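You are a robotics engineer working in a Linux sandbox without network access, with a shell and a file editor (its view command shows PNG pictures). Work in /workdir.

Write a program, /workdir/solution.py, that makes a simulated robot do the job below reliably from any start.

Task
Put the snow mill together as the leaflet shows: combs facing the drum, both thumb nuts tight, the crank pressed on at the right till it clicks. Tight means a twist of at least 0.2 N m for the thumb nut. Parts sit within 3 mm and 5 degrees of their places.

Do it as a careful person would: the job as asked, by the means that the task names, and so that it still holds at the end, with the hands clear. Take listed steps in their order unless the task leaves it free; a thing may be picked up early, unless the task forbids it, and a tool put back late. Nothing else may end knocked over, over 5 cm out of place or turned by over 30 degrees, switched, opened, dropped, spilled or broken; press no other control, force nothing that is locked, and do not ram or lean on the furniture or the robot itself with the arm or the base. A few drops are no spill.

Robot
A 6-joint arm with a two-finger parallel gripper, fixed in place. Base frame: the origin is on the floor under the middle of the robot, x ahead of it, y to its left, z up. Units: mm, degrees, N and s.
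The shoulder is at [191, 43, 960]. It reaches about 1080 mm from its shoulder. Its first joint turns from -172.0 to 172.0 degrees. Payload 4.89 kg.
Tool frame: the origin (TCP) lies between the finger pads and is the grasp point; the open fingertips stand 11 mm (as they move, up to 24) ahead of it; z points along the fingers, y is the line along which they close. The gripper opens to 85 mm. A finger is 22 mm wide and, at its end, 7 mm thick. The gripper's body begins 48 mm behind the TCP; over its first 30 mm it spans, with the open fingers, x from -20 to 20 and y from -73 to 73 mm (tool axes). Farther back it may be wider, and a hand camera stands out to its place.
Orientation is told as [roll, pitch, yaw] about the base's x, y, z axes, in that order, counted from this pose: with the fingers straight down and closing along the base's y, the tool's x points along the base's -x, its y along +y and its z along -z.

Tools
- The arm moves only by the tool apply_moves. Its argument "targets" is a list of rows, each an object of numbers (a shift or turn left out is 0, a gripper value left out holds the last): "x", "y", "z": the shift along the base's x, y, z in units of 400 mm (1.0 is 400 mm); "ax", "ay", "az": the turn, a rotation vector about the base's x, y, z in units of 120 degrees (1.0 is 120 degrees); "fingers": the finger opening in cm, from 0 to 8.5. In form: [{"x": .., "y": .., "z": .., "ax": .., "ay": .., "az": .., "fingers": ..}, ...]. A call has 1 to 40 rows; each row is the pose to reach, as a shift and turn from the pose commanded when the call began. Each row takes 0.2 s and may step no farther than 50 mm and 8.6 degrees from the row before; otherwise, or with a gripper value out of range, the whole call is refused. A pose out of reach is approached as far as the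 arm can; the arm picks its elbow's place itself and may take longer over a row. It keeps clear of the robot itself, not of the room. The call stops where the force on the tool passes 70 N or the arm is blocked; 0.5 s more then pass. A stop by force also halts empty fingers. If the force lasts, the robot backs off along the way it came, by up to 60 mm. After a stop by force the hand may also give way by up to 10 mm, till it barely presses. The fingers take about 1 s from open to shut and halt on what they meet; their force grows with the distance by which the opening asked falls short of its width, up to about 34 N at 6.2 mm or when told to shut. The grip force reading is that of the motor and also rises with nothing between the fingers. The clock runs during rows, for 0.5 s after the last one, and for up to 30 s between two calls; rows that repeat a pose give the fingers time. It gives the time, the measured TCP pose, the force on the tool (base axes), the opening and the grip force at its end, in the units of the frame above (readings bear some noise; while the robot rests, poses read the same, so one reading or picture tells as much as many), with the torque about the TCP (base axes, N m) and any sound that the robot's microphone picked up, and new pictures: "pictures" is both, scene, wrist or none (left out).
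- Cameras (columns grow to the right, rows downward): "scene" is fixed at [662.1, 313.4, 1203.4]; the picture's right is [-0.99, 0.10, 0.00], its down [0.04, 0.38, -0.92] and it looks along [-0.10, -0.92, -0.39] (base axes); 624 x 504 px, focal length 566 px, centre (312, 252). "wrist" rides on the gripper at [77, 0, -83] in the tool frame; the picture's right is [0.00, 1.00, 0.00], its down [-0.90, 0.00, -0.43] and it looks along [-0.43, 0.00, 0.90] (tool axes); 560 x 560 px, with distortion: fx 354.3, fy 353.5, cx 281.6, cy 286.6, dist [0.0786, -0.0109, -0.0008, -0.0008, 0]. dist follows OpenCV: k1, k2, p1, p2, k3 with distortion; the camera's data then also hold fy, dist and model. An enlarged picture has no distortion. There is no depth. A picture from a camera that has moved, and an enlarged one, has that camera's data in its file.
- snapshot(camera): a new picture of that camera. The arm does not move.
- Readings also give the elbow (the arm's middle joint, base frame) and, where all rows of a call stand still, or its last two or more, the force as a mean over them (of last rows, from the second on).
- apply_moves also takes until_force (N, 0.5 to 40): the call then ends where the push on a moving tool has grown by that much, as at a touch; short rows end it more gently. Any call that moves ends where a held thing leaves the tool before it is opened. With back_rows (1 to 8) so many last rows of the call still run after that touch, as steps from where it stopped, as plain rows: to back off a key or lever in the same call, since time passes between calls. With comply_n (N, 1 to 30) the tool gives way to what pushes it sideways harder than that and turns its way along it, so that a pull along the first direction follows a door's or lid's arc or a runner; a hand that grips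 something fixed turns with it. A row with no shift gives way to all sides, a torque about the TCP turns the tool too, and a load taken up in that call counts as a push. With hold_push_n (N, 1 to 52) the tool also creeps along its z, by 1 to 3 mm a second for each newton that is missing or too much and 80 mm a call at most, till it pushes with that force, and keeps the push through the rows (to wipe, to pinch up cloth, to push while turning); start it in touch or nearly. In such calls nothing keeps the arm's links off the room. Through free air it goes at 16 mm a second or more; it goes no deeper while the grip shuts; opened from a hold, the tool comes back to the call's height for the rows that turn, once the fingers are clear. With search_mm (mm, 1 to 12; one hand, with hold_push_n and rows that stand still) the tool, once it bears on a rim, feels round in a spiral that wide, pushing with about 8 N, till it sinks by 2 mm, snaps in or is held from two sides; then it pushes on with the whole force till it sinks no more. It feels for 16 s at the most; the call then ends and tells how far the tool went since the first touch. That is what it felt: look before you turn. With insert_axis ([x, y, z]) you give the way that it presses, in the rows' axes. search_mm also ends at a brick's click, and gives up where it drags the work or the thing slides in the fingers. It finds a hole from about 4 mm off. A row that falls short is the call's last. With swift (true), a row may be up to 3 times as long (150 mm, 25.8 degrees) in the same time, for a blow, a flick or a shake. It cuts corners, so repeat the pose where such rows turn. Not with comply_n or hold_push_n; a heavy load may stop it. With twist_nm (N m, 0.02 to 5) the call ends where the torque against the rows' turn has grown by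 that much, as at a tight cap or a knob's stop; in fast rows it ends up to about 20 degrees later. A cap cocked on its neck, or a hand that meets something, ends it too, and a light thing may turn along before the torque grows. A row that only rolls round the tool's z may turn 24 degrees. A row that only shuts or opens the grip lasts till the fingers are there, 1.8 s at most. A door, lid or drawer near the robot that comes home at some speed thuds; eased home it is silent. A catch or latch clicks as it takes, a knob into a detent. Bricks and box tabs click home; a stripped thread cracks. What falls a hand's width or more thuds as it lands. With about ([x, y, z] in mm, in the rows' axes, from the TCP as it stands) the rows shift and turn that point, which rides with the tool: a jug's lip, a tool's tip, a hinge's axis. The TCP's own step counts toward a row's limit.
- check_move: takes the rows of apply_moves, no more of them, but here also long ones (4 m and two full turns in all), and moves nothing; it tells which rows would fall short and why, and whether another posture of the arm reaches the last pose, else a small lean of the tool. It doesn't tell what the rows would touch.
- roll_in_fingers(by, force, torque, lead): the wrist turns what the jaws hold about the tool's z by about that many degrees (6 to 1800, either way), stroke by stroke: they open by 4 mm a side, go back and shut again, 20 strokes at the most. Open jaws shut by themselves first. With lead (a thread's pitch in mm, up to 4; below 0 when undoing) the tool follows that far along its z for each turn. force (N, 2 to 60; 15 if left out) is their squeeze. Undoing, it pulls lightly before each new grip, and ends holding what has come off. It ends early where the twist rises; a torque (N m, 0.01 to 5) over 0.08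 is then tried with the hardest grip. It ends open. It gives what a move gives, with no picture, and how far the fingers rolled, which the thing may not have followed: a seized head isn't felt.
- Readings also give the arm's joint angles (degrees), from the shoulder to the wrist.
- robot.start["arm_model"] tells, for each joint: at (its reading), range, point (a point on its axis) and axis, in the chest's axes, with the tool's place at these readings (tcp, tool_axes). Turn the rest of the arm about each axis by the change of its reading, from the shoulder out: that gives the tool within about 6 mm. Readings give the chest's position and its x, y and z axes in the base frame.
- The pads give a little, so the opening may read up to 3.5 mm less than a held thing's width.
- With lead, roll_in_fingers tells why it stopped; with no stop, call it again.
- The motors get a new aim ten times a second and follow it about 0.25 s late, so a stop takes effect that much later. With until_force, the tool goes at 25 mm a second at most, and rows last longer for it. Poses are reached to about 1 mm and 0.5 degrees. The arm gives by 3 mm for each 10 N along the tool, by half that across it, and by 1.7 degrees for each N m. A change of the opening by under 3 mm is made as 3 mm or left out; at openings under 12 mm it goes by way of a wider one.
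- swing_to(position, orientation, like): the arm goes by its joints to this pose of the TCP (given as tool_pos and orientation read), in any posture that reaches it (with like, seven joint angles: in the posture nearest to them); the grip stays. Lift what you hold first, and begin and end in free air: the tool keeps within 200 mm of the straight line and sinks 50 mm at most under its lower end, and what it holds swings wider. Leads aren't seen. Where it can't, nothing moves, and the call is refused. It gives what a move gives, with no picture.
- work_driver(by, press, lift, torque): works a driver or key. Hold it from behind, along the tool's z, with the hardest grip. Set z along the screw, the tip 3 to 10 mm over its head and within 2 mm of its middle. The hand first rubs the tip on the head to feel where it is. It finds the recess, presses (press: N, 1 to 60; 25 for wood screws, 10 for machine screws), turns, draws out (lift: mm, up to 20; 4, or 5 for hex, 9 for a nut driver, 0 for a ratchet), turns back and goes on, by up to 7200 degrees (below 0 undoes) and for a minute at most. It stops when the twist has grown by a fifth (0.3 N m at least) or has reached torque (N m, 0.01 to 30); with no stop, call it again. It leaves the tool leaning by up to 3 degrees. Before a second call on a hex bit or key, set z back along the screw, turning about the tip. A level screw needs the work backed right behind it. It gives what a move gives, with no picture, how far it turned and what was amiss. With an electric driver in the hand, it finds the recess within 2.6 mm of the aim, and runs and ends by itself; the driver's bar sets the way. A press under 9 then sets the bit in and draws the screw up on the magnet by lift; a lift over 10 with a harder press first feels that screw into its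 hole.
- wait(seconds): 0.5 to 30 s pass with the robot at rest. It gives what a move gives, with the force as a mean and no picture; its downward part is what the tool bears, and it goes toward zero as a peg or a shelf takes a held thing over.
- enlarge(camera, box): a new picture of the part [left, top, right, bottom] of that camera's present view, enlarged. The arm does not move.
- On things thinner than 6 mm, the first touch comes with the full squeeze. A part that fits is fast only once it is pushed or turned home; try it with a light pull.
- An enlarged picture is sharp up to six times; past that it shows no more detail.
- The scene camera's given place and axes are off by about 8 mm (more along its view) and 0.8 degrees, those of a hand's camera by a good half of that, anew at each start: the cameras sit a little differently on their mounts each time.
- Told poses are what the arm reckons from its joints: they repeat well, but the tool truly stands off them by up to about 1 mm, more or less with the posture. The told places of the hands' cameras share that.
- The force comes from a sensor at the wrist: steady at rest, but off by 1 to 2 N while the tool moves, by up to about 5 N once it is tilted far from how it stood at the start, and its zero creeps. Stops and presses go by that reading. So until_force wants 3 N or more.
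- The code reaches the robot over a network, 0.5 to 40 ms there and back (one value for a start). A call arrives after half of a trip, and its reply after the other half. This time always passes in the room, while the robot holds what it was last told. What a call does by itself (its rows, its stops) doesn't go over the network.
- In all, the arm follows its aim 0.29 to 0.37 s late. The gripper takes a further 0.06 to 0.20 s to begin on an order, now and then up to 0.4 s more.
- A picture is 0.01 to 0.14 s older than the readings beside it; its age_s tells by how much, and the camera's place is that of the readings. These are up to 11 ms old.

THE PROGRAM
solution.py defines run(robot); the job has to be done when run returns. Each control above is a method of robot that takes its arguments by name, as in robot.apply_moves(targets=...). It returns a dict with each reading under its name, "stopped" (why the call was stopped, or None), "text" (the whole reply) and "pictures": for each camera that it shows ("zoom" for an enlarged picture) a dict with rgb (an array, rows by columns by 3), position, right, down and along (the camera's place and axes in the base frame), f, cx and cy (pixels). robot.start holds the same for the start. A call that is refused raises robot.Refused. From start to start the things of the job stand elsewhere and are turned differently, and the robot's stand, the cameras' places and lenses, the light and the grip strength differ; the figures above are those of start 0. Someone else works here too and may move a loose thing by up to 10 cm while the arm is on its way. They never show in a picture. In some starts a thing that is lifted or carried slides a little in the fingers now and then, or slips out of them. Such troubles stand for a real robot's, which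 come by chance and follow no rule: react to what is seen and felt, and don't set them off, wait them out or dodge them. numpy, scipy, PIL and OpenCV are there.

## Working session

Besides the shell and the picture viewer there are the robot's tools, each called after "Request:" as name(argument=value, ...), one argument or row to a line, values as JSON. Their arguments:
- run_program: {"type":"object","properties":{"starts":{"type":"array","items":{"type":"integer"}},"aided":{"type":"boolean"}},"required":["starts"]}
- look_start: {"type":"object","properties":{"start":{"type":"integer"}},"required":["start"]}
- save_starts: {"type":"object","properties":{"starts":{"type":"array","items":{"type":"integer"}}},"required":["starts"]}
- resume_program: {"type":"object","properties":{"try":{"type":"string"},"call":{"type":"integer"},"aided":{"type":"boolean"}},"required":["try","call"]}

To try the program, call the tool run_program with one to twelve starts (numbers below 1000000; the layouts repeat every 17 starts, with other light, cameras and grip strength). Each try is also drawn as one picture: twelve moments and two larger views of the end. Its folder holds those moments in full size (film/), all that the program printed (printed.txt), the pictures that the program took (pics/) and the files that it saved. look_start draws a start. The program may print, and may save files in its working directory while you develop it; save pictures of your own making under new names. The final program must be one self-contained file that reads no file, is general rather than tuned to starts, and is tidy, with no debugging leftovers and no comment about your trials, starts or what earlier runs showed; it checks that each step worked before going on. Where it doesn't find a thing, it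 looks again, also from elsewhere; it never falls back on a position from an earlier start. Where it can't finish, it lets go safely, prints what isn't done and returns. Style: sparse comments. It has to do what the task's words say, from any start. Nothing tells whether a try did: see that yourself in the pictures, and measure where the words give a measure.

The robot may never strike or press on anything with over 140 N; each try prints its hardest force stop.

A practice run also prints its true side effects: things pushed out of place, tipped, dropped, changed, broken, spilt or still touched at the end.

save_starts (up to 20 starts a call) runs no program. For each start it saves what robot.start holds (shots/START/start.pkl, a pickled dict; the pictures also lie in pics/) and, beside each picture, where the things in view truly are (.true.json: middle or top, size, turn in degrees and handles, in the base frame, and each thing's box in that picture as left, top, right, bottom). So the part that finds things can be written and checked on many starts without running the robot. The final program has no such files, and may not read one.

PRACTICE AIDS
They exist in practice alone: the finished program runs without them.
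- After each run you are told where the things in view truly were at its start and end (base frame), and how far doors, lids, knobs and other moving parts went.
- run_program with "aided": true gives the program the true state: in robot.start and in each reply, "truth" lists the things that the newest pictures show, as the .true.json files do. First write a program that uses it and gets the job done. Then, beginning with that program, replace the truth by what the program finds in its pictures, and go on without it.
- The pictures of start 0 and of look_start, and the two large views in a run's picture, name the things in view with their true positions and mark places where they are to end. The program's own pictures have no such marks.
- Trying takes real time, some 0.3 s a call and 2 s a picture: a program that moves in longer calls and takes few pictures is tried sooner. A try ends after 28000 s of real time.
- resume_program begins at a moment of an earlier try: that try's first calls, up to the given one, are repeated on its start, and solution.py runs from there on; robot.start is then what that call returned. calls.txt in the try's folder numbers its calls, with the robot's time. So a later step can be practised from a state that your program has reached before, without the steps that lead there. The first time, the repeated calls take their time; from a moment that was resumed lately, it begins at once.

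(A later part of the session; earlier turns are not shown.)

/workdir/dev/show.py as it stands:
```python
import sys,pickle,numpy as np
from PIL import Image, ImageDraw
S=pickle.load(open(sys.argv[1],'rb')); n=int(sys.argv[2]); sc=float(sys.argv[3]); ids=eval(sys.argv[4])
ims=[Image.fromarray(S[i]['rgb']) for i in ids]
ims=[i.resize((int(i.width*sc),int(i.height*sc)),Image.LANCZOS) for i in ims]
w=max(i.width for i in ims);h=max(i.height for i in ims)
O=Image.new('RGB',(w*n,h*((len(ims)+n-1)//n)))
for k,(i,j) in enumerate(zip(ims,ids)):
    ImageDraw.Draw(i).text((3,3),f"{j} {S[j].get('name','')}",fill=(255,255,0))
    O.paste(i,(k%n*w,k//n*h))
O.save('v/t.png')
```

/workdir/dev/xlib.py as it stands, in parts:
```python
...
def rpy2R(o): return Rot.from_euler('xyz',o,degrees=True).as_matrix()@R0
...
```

View /workdir/v/t.png

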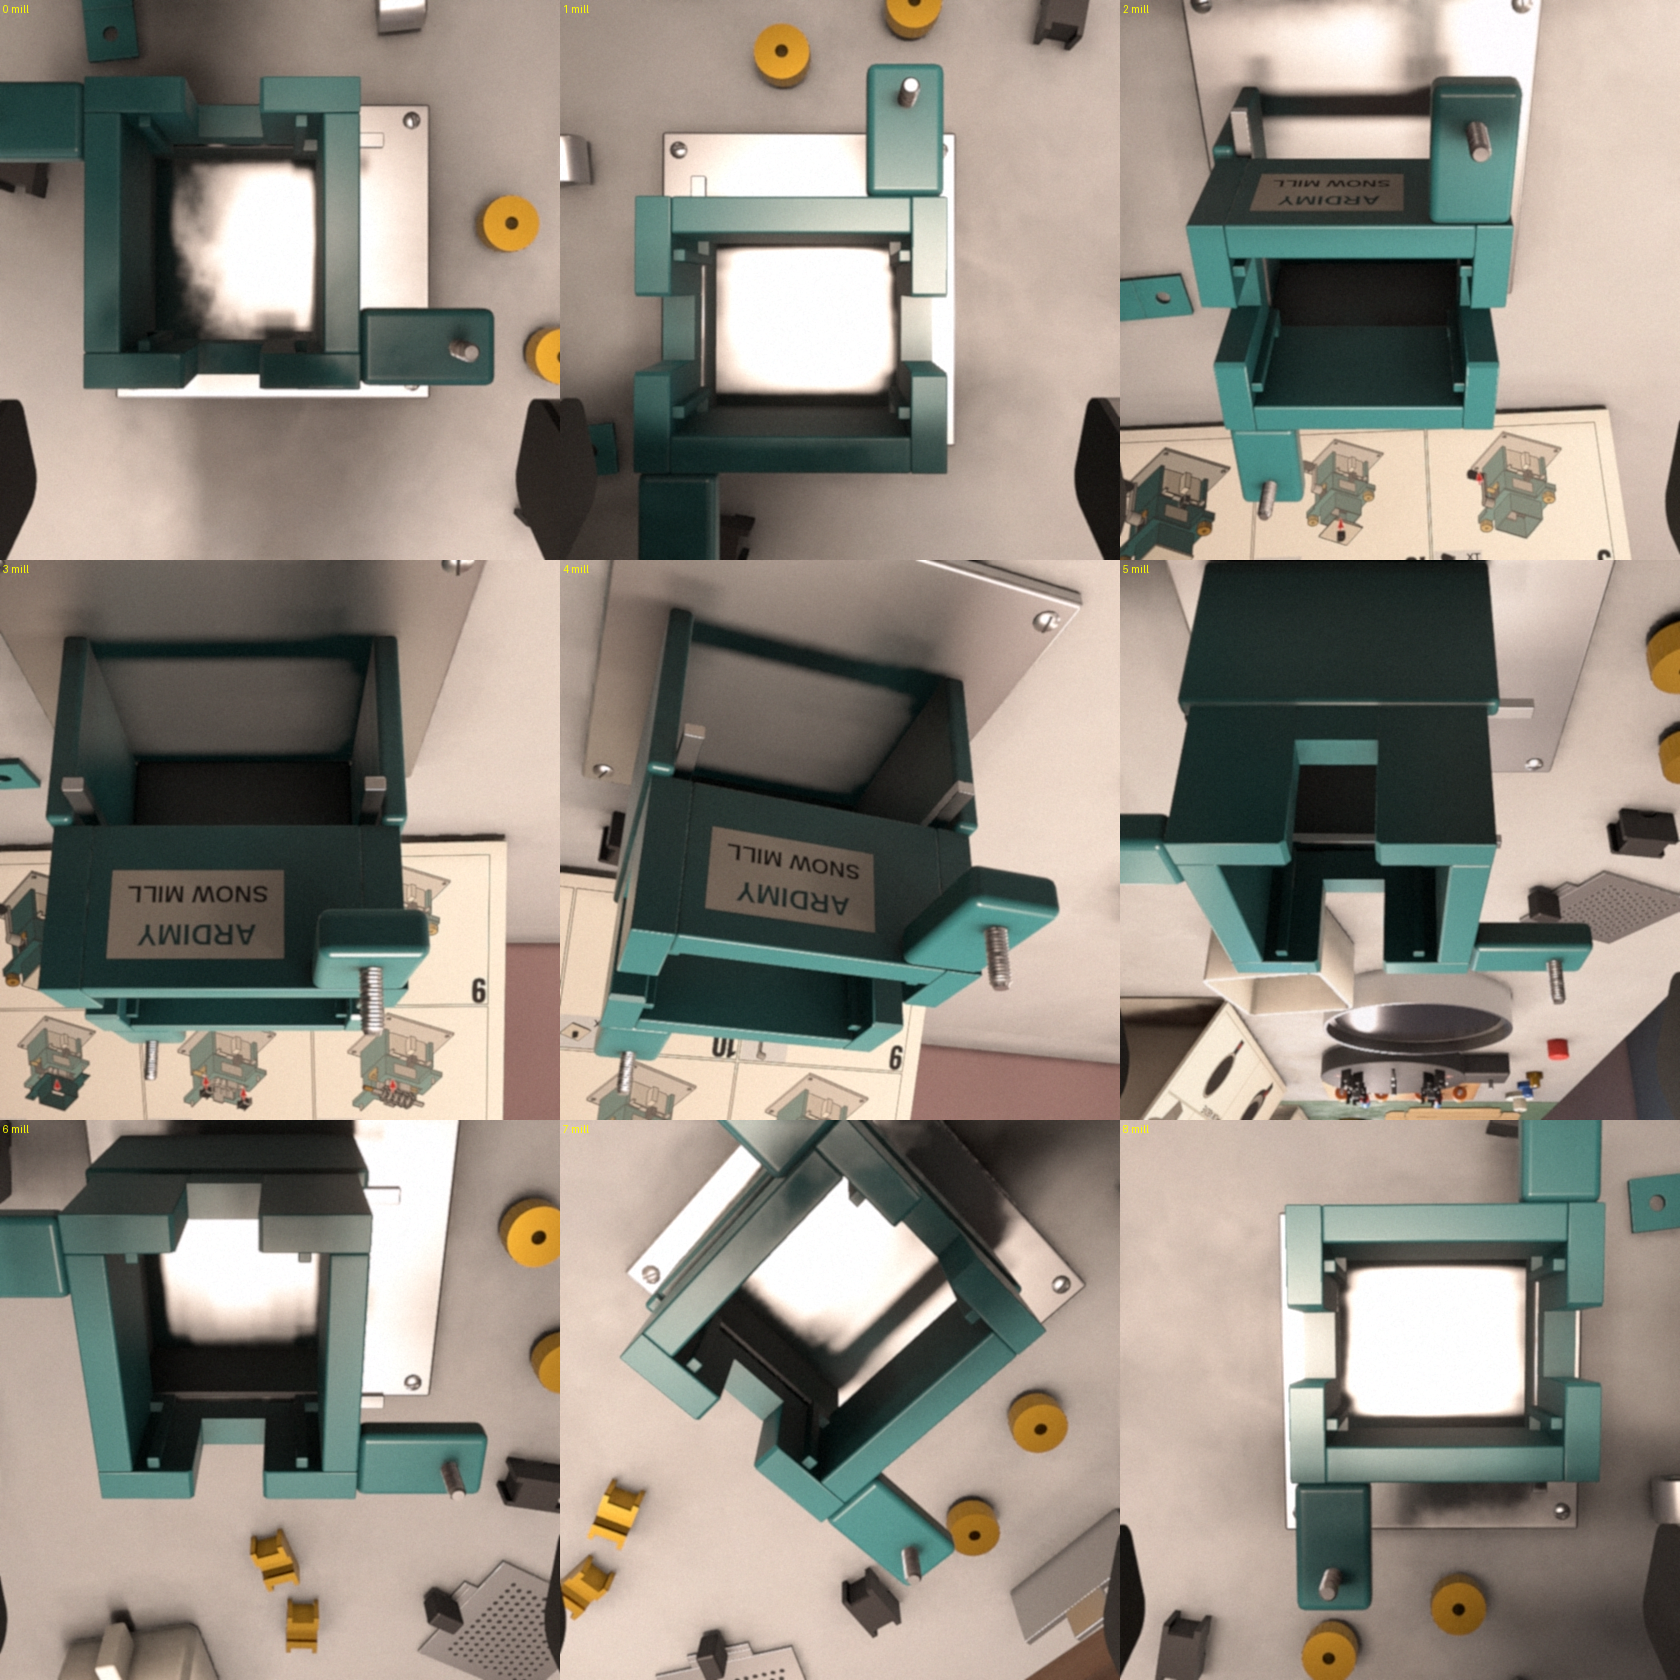

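```bash
cd /workdir; python3 dev/show.py dev/s6.pkl 4 0.85 "range(11,27)"
```

```text
(no output)
```

View /workdir/v/t.png

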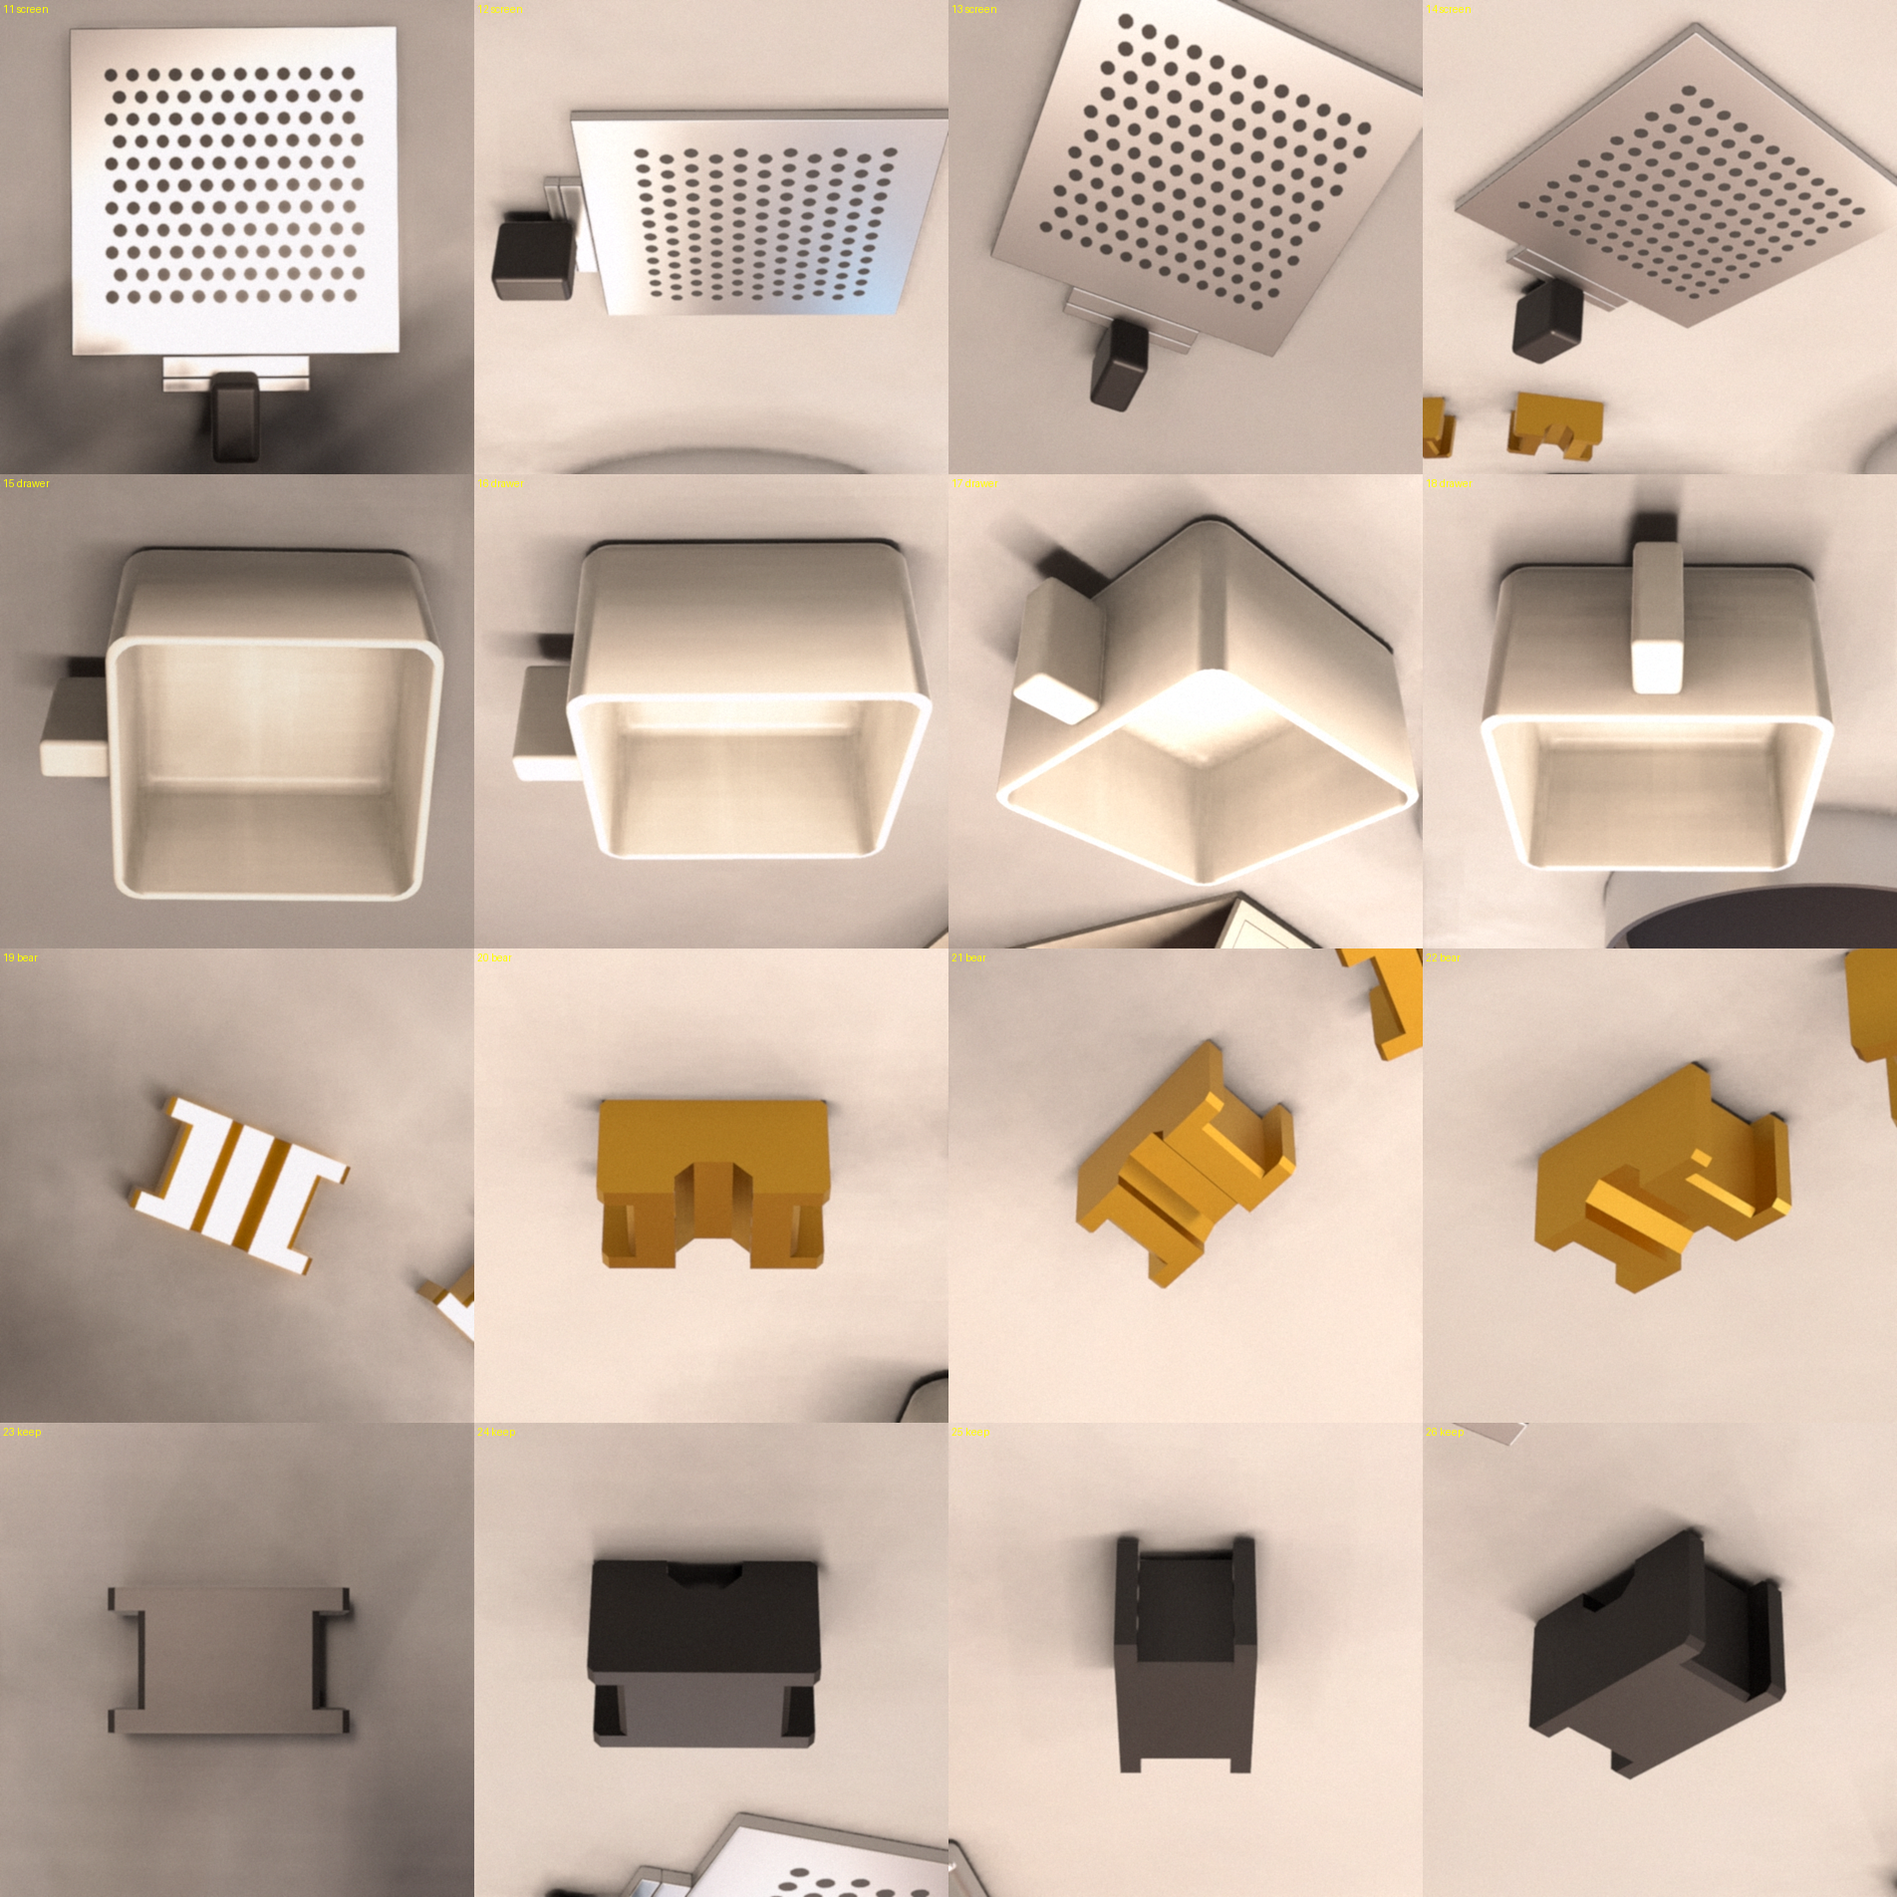

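```bash
cd /workdir; python3 dev/show.py dev/s6.pkl 5 0.7 "list(range(27,46))+[47]"
```

```text
(no output)
```

View /workdir/v/t.png

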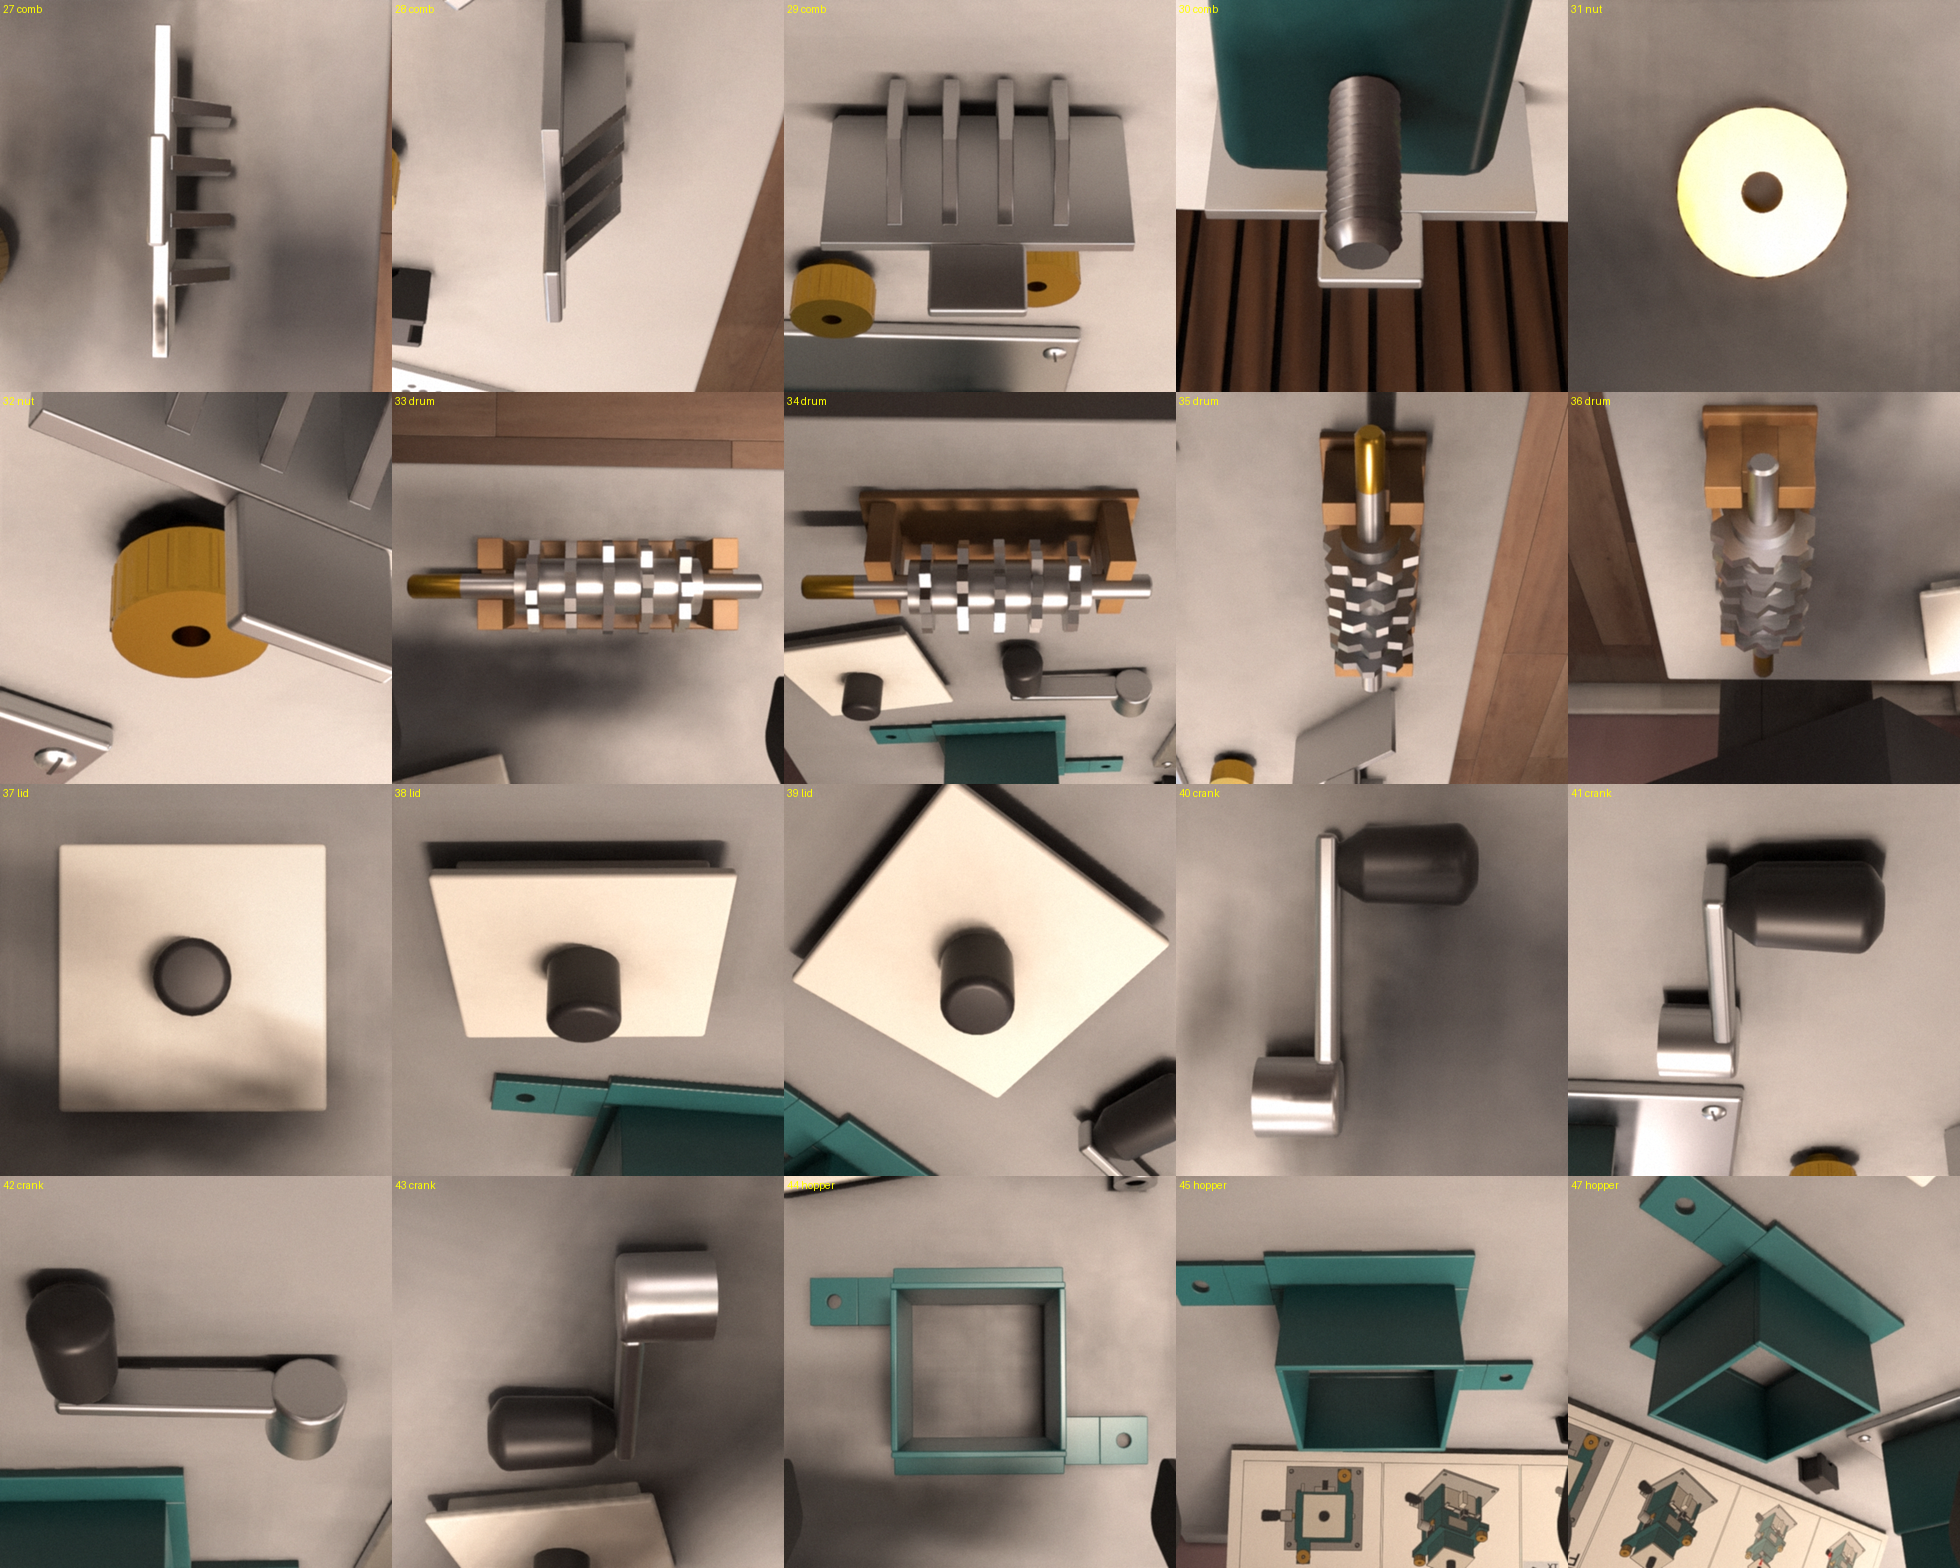

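```bash
cd /workdir; mkdir -p src; cat > src/a_geom.py <<'E'
"""Assembles the snow mill. Lengths are in mm, angles in degrees, poses are 4x4 matrices."""
import cv2
import numpy as np
from scipy import fft
from scipy.spatial.transform import Rotation


# ---------------------------------------------------------------- geometry

def pose(x=0.0, y=0.0, z=0.0, yaw=0.0, pitch=0.0, roll=0.0):
    T = np.eye(4)
    T[:3, :3] = Rotation.from_euler("xyz", [roll, pitch, yaw], degrees=True).as_matrix()
    T[:3, 3] = x, y, z
    return T


def twist(v):
    """Pose from a shift and a rotation vector."""
    T = np.eye(4)
    T[:3, :3] = cv2.Rodrigues(np.radians(np.asarray(v[3:6], float)))[0]
    T[:3, 3] = v[:3]
    return T


def untwist(T):
    return np.r_[T[:3, 3], Rotation.from_matrix(T[:3, :3]).as_rotvec(degrees=True)]


def inv(T):
    return np.linalg.inv(T)


def carry(T, points):
    return np.asarray(points, float) @ T[:3, :3].T + T[:3, 3]


def shifted(T, shift):
    T = T.copy()
    T[:3, 3] += shift
    return T


def unit(v):
    return v / np.maximum(np.linalg.norm(v, axis=-1, keepdims=True), 1e-9)


def wrap(angle):
    return (angle + 180.0) % 360.0 - 180.0


def heading(T):
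    return np.degrees(np.arctan2(T[1, 0], T[0, 0]))


def gap(A, B):
    """Distance and angle between two poses."""
    v = untwist(inv(A) @ B)
    return np.linalg.norm(v[:3]), np.linalg.norm(v[3:])


class Prism:
    """A convex outline drawn out along an axis. A hollow one has edges but hides nothing."""

    def __init__(self, outline, low, high, axis=2, smooth=False, hollow=False, drawn=True):
        self.smooth, self.hollow, self.drawn = smooth, hollow, drawn
        o = np.array(outline, float)
        nxt = np.roll(o, -1, 0)
        if np.sum(o[:, 0] * nxt[:, 1] - o[:, 1] * nxt[:, 0]) < 0:
            o = o[::-1]
        axes = np.eye(3)[[k for k in range(3) if k != axis]]
        self.up = np.eye(3)[axis]
        side = unit(np.roll(o, -1, 0) - o)
        self.sides = np.c_[side[:, 1], -side[:, 0]] @ axes
        self.foot = o @ axes + self.up * min(low, high)
        self.top = o @ axes + self.up * max(low, high)
        self.normals = np.vstack([self.sides, self.up, -self.up])
        self.offsets = np.r_[np.sum(self.sides * self.foot, 1), max(low, high), -min(low, high)]

    def edges(self):
        """Each edge's ends, the normals of its faces, and whether it shows in outline only."""
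        for k in range(len(self.foot)):
            n = (k + 1) % len(self.foot)
            yield self.top[k], self.top[n], self.sides[k], self.up, False
            if not (self.hollow and self.smooth):
                yield self.foot[k], self.foot[n], self.sides[k], -self.up, False
                yield self.foot[k], self.top[k], self.sides[k - 1], self.sides[k], self.smooth

    def holds(self, points):
        return np.all(points @ self.normals.T < self.offsets, axis=1)


def box(x0, x1, y0, y1, z0, z1, **kind):
    return Prism([(x0, y0), (x1, y0), (x1, y1), (x0, y1)], z0, z1, **kind)


def rod(radius, low, high, at=(0, 0), axis=2, **kind):
    a = np.arange(32) * np.pi / 16
    return Prism(np.c_[np.cos(a), np.sin(a)] * radius * 1.002 + at, low, high, axis, smooth=True, **kind)


class Model:
    """A union of prisms, with points sampled along its edges."""

    def __init__(self, prisms, step=2.0):
        self.solids = [p for p in prisms if not p.hollow]
        self.corners = np.vstack([np.vstack([p.foot, p.top]) for p in prisms])
        self.low, self.high = self.corners.min(0), self.corners.max(0)
        self.middle = (self.low + self.high) / 2
        rows = []
        for prism in prisms:
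            for a, b, n1, n2, soft in prism.edges() if prism.drawn else ():
                count = max(1, int(np.linalg.norm(b - a) / step))
                for t in (np.arange(count) + 0.5) / count:
                    rows.append(np.r_[a + t * (b - a), unit(b - a), n1, n2, soft, prism.hollow])
        rows = np.array(rows)
        p, n1, n2 = rows[:, 0:3], rows[:, 6:9], rows[:, 9:12]
        beside = [self.holds(p + 0.2 * unit(d)) for d in (n1 - n2, n2 - n1, n1 + n2)]
        filled = np.sum(beside, 0)
        self.kept = (filled == 0) | (filled == 2) | (rows[:, 13] > 0)
        self.keep(rows[self.kept])
        self.rows = rows

    def keep(self, rows):
        self.points, self.tangents = rows[:, 0:3], rows[:, 3:6]
        self.n1, self.n2, self.soft = rows[:, 6:9], rows[:, 9:12], rows[:, 12] > 0
        self.drawn_only = rows[:, 13] > 0

    def holds(self, points):
        return np.any([s.holds(points) for s in self.solids], axis=0)

    def hides(self, points, eye):
        """Which points are hidden from the eye, both in the model's frame."""
        hidden = np.zeros(len(points), bool)
        rays = unit(eye - points)
        for s in self.solids:
            room = s.offsets - 0.12 - points @ s.normals.T
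            rate = rays @ s.normals.T
            t = room / np.where(np.abs(rate) < 1e-9, 1e-9, rate)
            enter = np.where(rate < -1e-9, t, 0).max(1)
            leave = np.where(rate >= -1e-9, t, np.inf).min(1)
            hidden |= np.maximum(enter, 0) < leave
        return hidden

    def showing(self, eye):
        """Indices of the edge points that the eye sees."""
        rays = unit(eye - self.points)
        a, b = np.sum(rays * self.n1, 1), np.sum(rays * self.n2, 1)
        facing = np.where(self.soft, a * b <= 0, (np.maximum(a, b) > 0) | self.drawn_only)
        index = np.flatnonzero(facing)
        return index[~self.hides(self.points[index], eye)]
E
cat > dev/chk.py <<'E'
import pickle,numpy as np
S=pickle.load(open('dev/s6.pkl','rb'))
import sys; sys.path.insert(0,'dev')
from xlib import *
for i in (0,1,15,19,27,46):
    s=S[i]; R=rpy2R(s['orientation']); A=np.c_[s['right'],s['down'],s['along']]
    print(i,s['box'],s['f'],s['cx'],s['cy'],(R.T@(s['position']-s['tool_pos'])).round(2),(R.T@A).round(4).T.tolist())
E
python3 dev/chk.py
```

```text
0 [127, 132, 434, 439] 654.0 281.6 281.6 [ 76.53   0.48 -81.27] [[0.0007, 1.0001, 0.0006], [-0.9024, 0.0009, -0.4311], [-0.4311, -0.0004, 0.9023]]
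1 [127, 132, 435, 440] 652.0 280.7 280.7 [ 76.69  -0.25 -81.4 ] [[-0.0002, 1.0, -0.001], [-0.9026, -0.0006, -0.4304], [-0.4304, 0.0008, 0.9026]]
15 [204, 283, 346, 424] 1402.2 305.5 17.4 [ 77.6  -0.4 -81.2] [[-0.0004, 1.0, -0.0006], [-0.9029, -0.0006, -0.4299], [-0.4298, 0.0003, 0.9028]]
19 [268, 170, 362, 264] 2117.3 81.1 693.4 [ 76.94   0.48 -81.32] [[0.0005, 1.0, 0.0], [-0.903, 0.0005, -0.4295], [-0.4295, 0.0001, 0.9031]]
27 [193, 198, 370, 375] 1123.7 280.1 280.1 [ 76.44   0.78 -81.32] [[0.0001, 1.0, 0.0001], [-0.9027, 0.0001, -0.4303], [-0.4303, -0.0001, 0.9027]]
46 [168, 51, 407, 290] 837.5 266.1 546.1 [ 78.1    0.59 -81.94] [[-0.0002, 1.0, 0.0008], [-0.9026, 0.0001, -0.4307], [-0.4306, -0.0008, 0.9025]]
```

```bash
cd /workdir; cat > dev/chk.py <<'E'
import pickle,numpy as np
S=pickle.load(open('dev/s6.pkl','rb'))
import sys; sys.path.insert(0,'dev')
from xlib import *
np.set_printoptions(suppress=True,linewidth=150)
for i in range(0,48,2):
    s=S[i]; R=rpy2R(s['orientation'])
    d=R.T@(s['position']-s['tool_pos'])
    print(i,s['orientation'],d.round(2),(s['position']-s['tool_pos']-R@np.array([77,0,-81.5])).round(2),s['tool_pos'])
for k in range(17):
    d=pickle.load(open(f'shots/{k}/start.pkl','rb')); s=d['pictures']['wrist']; R=rpy2R(d['orientation'])
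    print(k,(R.T@(s['position']-d['tool_pos'])).round(2),(R.T@s['along']).round(4), np.array(d['arm_model']['tcp'])+d['chest position']-d['tool_pos'])
E
python3 dev/chk.py; python3 - <<'E'
import json
for k in range(17):
    t=json.load(open(f'/workdir/shots/{k}/pics/000_scene.true.json'))['things']
    print(k,len(t),set(x['foot_top_z'][0] for x in t), set((x['name'],tuple(x['size'])) for x in t if x['name'] in('mill hopper','steel comb','mill crank')))
E
```

```text
0 [0.0, 25.5, -44.9] [ 76.53   0.48 -81.27] [ 0.58  0.11 -0.41] [391.4, -611.5, 972.7]
2 [0.1, -10.0, -134.9] [ 77.9   -0.12 -81.87] [0.58 0.76 0.21] [409.7, -545.1, 993.2]
4 [0.0, -35.3, -115.1] [ 78.22   0.07 -82.22] [ 0.66  1.24 -0.12] [423.5, -467.2, 919.3]
6 [0.0, -4.8, -44.9] [ 77.11   0.78 -81.34] [ 0.48  0.62 -0.17] [333.3, -553.9, 997.5]
8 [-0.2, 19.8, 44.7] [ 75.87   0.33 -81.73] [ 0.57  1.04 -0.16] [381.7, -573.3, 984.4]
10 [-0.1, 0.0, 135.1] [ 76.79  -0.57 -81.2 ] [ 0.26  0.55 -0.3 ] [391.7, -612.4, 1001.2]
12 [-0.2, -29.9, -74.9] [ 78.24   0.52 -81.67] [ 0.2   1.26 -0.47] [598.4, -549.7, 859.4]
14 [-0.3, -29.8, -119.9] [ 78.43  -0.06 -82.14] [ 0.73  1.38 -0.15] [678.9, -560.4, 859.4]
16 [0.2, -29.9, -122.6] [ 78.4   -0.2  -81.88] [ 0.59  1.29 -0.37] [549.4, -749.6, 880.0]
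18 [-0.2, -30.1, -32.0] [ 77.46   0.49 -81.78] [-0.19  0.7   0.01] [403.3, -783.8, 879.8]
20 [0.2, -30.1, -115.0] [ 78.29  -0.14 -81.91] [ 0.43  1.26 -0.29] [527.6, -613.2, 861.9]
22 [0.0, -30.4, -159.9] [ 78.21  -0.44 -82.29] [1.2  0.9  0.07] [582.8, -672.3, 861.8]
24 [-0.3, -30.0, -54.8] [ 77.83   0.7  -81.43] [ 0.18  0.97 -0.48] [481.7, -482.4, 864.0]
26 [-0.2, -29.9, -99.9] [ 78.47   0.3  -82.04] [ 0.56  1.47 -0.27] [561.4, -465.5, 864.0]
28 [-0.2, -30.2, -41.9] [ 77.85   0.76 -81.53] [-0.04  1.07 -0.41] [442.4, -384.9, 884.1]
30 [-0.3, -30.1, 48.2] [ 77.25   0.21 -81.31] [-0.24  0.05 -0.29] [450.2, -534.7, 884.2]
32 [-0.2, -29.9, -100.2] [ 78.65   0.22 -81.91] [ 0.51  1.57 -0.47] [507.9, -412.0, 863.3]
34 [-0.2, -29.9, -134.2] [ 78.34  -0.32 -81.96] [ 0.74  1.22 -0.27] [419.8, -207.5, 887.1]
36 [0.2, -30.1, 136.2] [ 77.83  -0.92 -81.42] [ 1.12  0.19 -0.49] [422.3, -357.4, 887.2]
38 [0.2, -30.1, -119.1] [ 78.34  -0.28 -81.71] [ 0.37  1.24 -0.49] [264.9, -233.7, 870.4]
40 [0.2, 25.4, -40.0] [ 76.25   1.06 -81.14] [ 1.09  0.48 -0.65] [324.9, -435.1, 892.8]
42 [0.0, -30.2, -130.0] [ 78.33  -0.27 -81.92] [ 0.67  1.22 -0.31] [367.9, -331.1, 864.2]
44 [0.2, 25.4, -128.8] [ 76.7   -0.24 -81.14] [-0.26  0.06 -0.45] [157.3, -508.1, 896.7]
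46 [0.1, -29.9, -66.2] [ 78.1    0.59 -81.94] [ 0.06  1.31 -0.17] [141.3, -410.2, 979.3]
0 [ 77.04  -0.49 -81.37] [-0.4309 -0.0002  0.9024] [-0.1  0.1  0. ]
1 [ 77.1   0.6 -82.2] [-0.4298 -0.0005  0.9029] [ 0.3 -0.1  0.2]
2 [ 77.54  -0.51 -81.46] [-0.4301 -0.0013  0.9028] [ 0.1  0.  -0.3]
3 [ 77.3  -0.2 -81.6] [-0.4322 -0.0005  0.9018] [0.  0.2 0. ]
4 [ 77.5    0.01 -81.6 ] [-0.4296  0.0003  0.903 ] [ 0.   0.5 -0.3]
5 [ 76.3   0.3 -81.9] [-0.4299  0.0002  0.9029] [ 0.2 -0.1  0. ]
6 [ 76.5  -0.1 -81.8] [-0.4307 -0.0006  0.9025] [-0.1  0.1 -0.2]
7 [ 77.36  -0.52 -81.94] [-0.4314 -0.0002  0.9022] [ 0.1 -0.2  0.2]
8 [ 77.34  -0.5  -81.67] [-0.4311 -0.0022  0.9023] [ 0.   0.2 -0.1]
9 [ 76.5  -0.2 -81.8] [-0.4308 -0.0009  0.9025] [0.5 0.  0. ]
10 [ 77.2  -0.6 -81.7] [-0.4296 -0.0013  0.903 ] [-0.1  0.   0.1]
11 [ 77.1   0.4 -81.7] [-0.43    0.0018  0.9028] [0.1 0.1 0. ]
12 [ 76.2  -0.4 -81.7] [-0.431  -0.0003  0.9023] [ 0.1 -0.1 -0.1]
13 [ 77.5  -0.5 -81.5] [-0.4306  0.0007  0.9026] [0.  0.  0.1]
14 [ 76.8   0.6 -81.8] [-0.4297  0.0008  0.903 ] [0.  0.1 0.1]
15 [ 76.5   0.9 -81.5] [-0.4304 -0.0001  0.9027] [-0.1 -0.1  0. ]
16 [ 77.66  -0.06 -81.34] [-0.4297 -0.001   0.903 ] [ 0.2  0.  -0.1]
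0 15 {752.0, 737.0, 740.0} {('mill hopper', (112.0, 182.0, 50.0)), ('mill crank', (86.0, 23.0, 60.0)), ('steel comb', (79.0, 19.0, 60.0))}
1 15 {752.0, 737.0, 740.0} {('mill hopper', (112.0, 182.0, 50.0)), ('mill crank', (86.0, 23.0, 60.0)), ('steel comb', (79.0, 19.0, 60.0))}
2 15 {752.0, 737.0, 740.0} {('mill hopper', (112.0, 182.0, 50.0)), ('mill crank', (86.0, 23.0, 60.0)), ('steel comb', (79.0, 19.0, 60.0))}
3 15 {752.0, 737.0, 740.0} {('mill hopper', (112.0, 182.0, 50.0)), ('mill crank', (86.0, 23.0, 60.0)), ('steel comb', (79.0, 19.0, 60.0))}
4 14 {752.0, 737.0, 740.0} {('mill hopper', (112.0, 182.0, 50.0)), ('mill crank', (86.0, 23.0, 60.0)), ('steel comb', (79.0, 19.0, 60.0))}
5 15 {752.0, 737.0, 740.0} {('mill hopper', (112.0, 182.0, 50.0)), ('mill crank', (86.0, 23.0, 60.0)), ('steel comb', (79.0, 19.0, 60.0))}
6 15 {752.0, 737.0, 740.0} {('mill hopper', (112.0, 182.0, 50.0)), ('mill crank', (86.0, 23.0, 60.0)), ('steel comb', (79.0, 19.0, 60.0))}
7 15 {752.0, 737.0, 740.0} {('mill hopper', (112.0, 182.0, 50.0)), ('mill crank', (86.0, 23.0, 60.0)), ('steel comb', (79.0, 19.0, 60.0))}
8 14 {752.0, 737.0, 740.0} {('mill hopper', (112.0, 182.0, 50.0)), ('mill crank', (86.0, 23.0, 60.0)), ('steel comb', (79.0, 19.0, 60.0))}
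9 14 {752.0, 737.0, 740.0} {('mill hopper', (112.0, 182.0, 50.0)), ('mill crank', (86.0, 23.0, 60.0)), ('steel comb', (79.0, 19.0, 60.0))}
10 15 {752.0, 737.0, 740.0} {('mill hopper', (112.0, 182.0, 50.0)), ('mill crank', (86.0, 23.0, 60.0)), ('steel comb', (79.0, 19.0, 60.0))}
11 15 {752.0, 737.0, 740.0} {('mill hopper', (112.0, 182.0, 50.0)), ('mill crank', (86.0, 23.0, 60.0)), ('steel comb', (79.0, 19.0, 60.0))}
12 14 {752.0, 737.0, 740.0} {('mill hopper', (112.0, 182.0, 50.0)), ('mill crank', (86.0, 23.0, 60.0)), ('steel comb', (79.0, 19.0, 60.0))}
13 14 {752.0, 737.0, 740.0} {('mill hopper', (112.0, 182.0, 50.0)), ('mill crank', (86.0, 23.0, 60.0)), ('steel comb', (79.0, 19.0, 60.0))}
14 14 {752.0, 737.0, 740.0} {('mill hopper', (112.0, 182.0, 50.0)), ('mill crank', (86.0, 23.0, 60.0)), ('steel comb', (79.0, 19.0, 60.0))}
15 15 {752.0, 737.0, 740.0} {('mill hopper', (112.0, 182.0, 50.0)), ('mill crank', (86.0, 23.0, 60.0)), ('steel comb', (79.0, 19.0, 60.0))}
16 15 {752.0, 737.0, 740.0} {('mill hopper', (112.0, 182.0, 50.0)), ('mill crank', (86.0, 23.0, 60.0)), ('steel comb', (79.0, 19.0, 60.0))}
```

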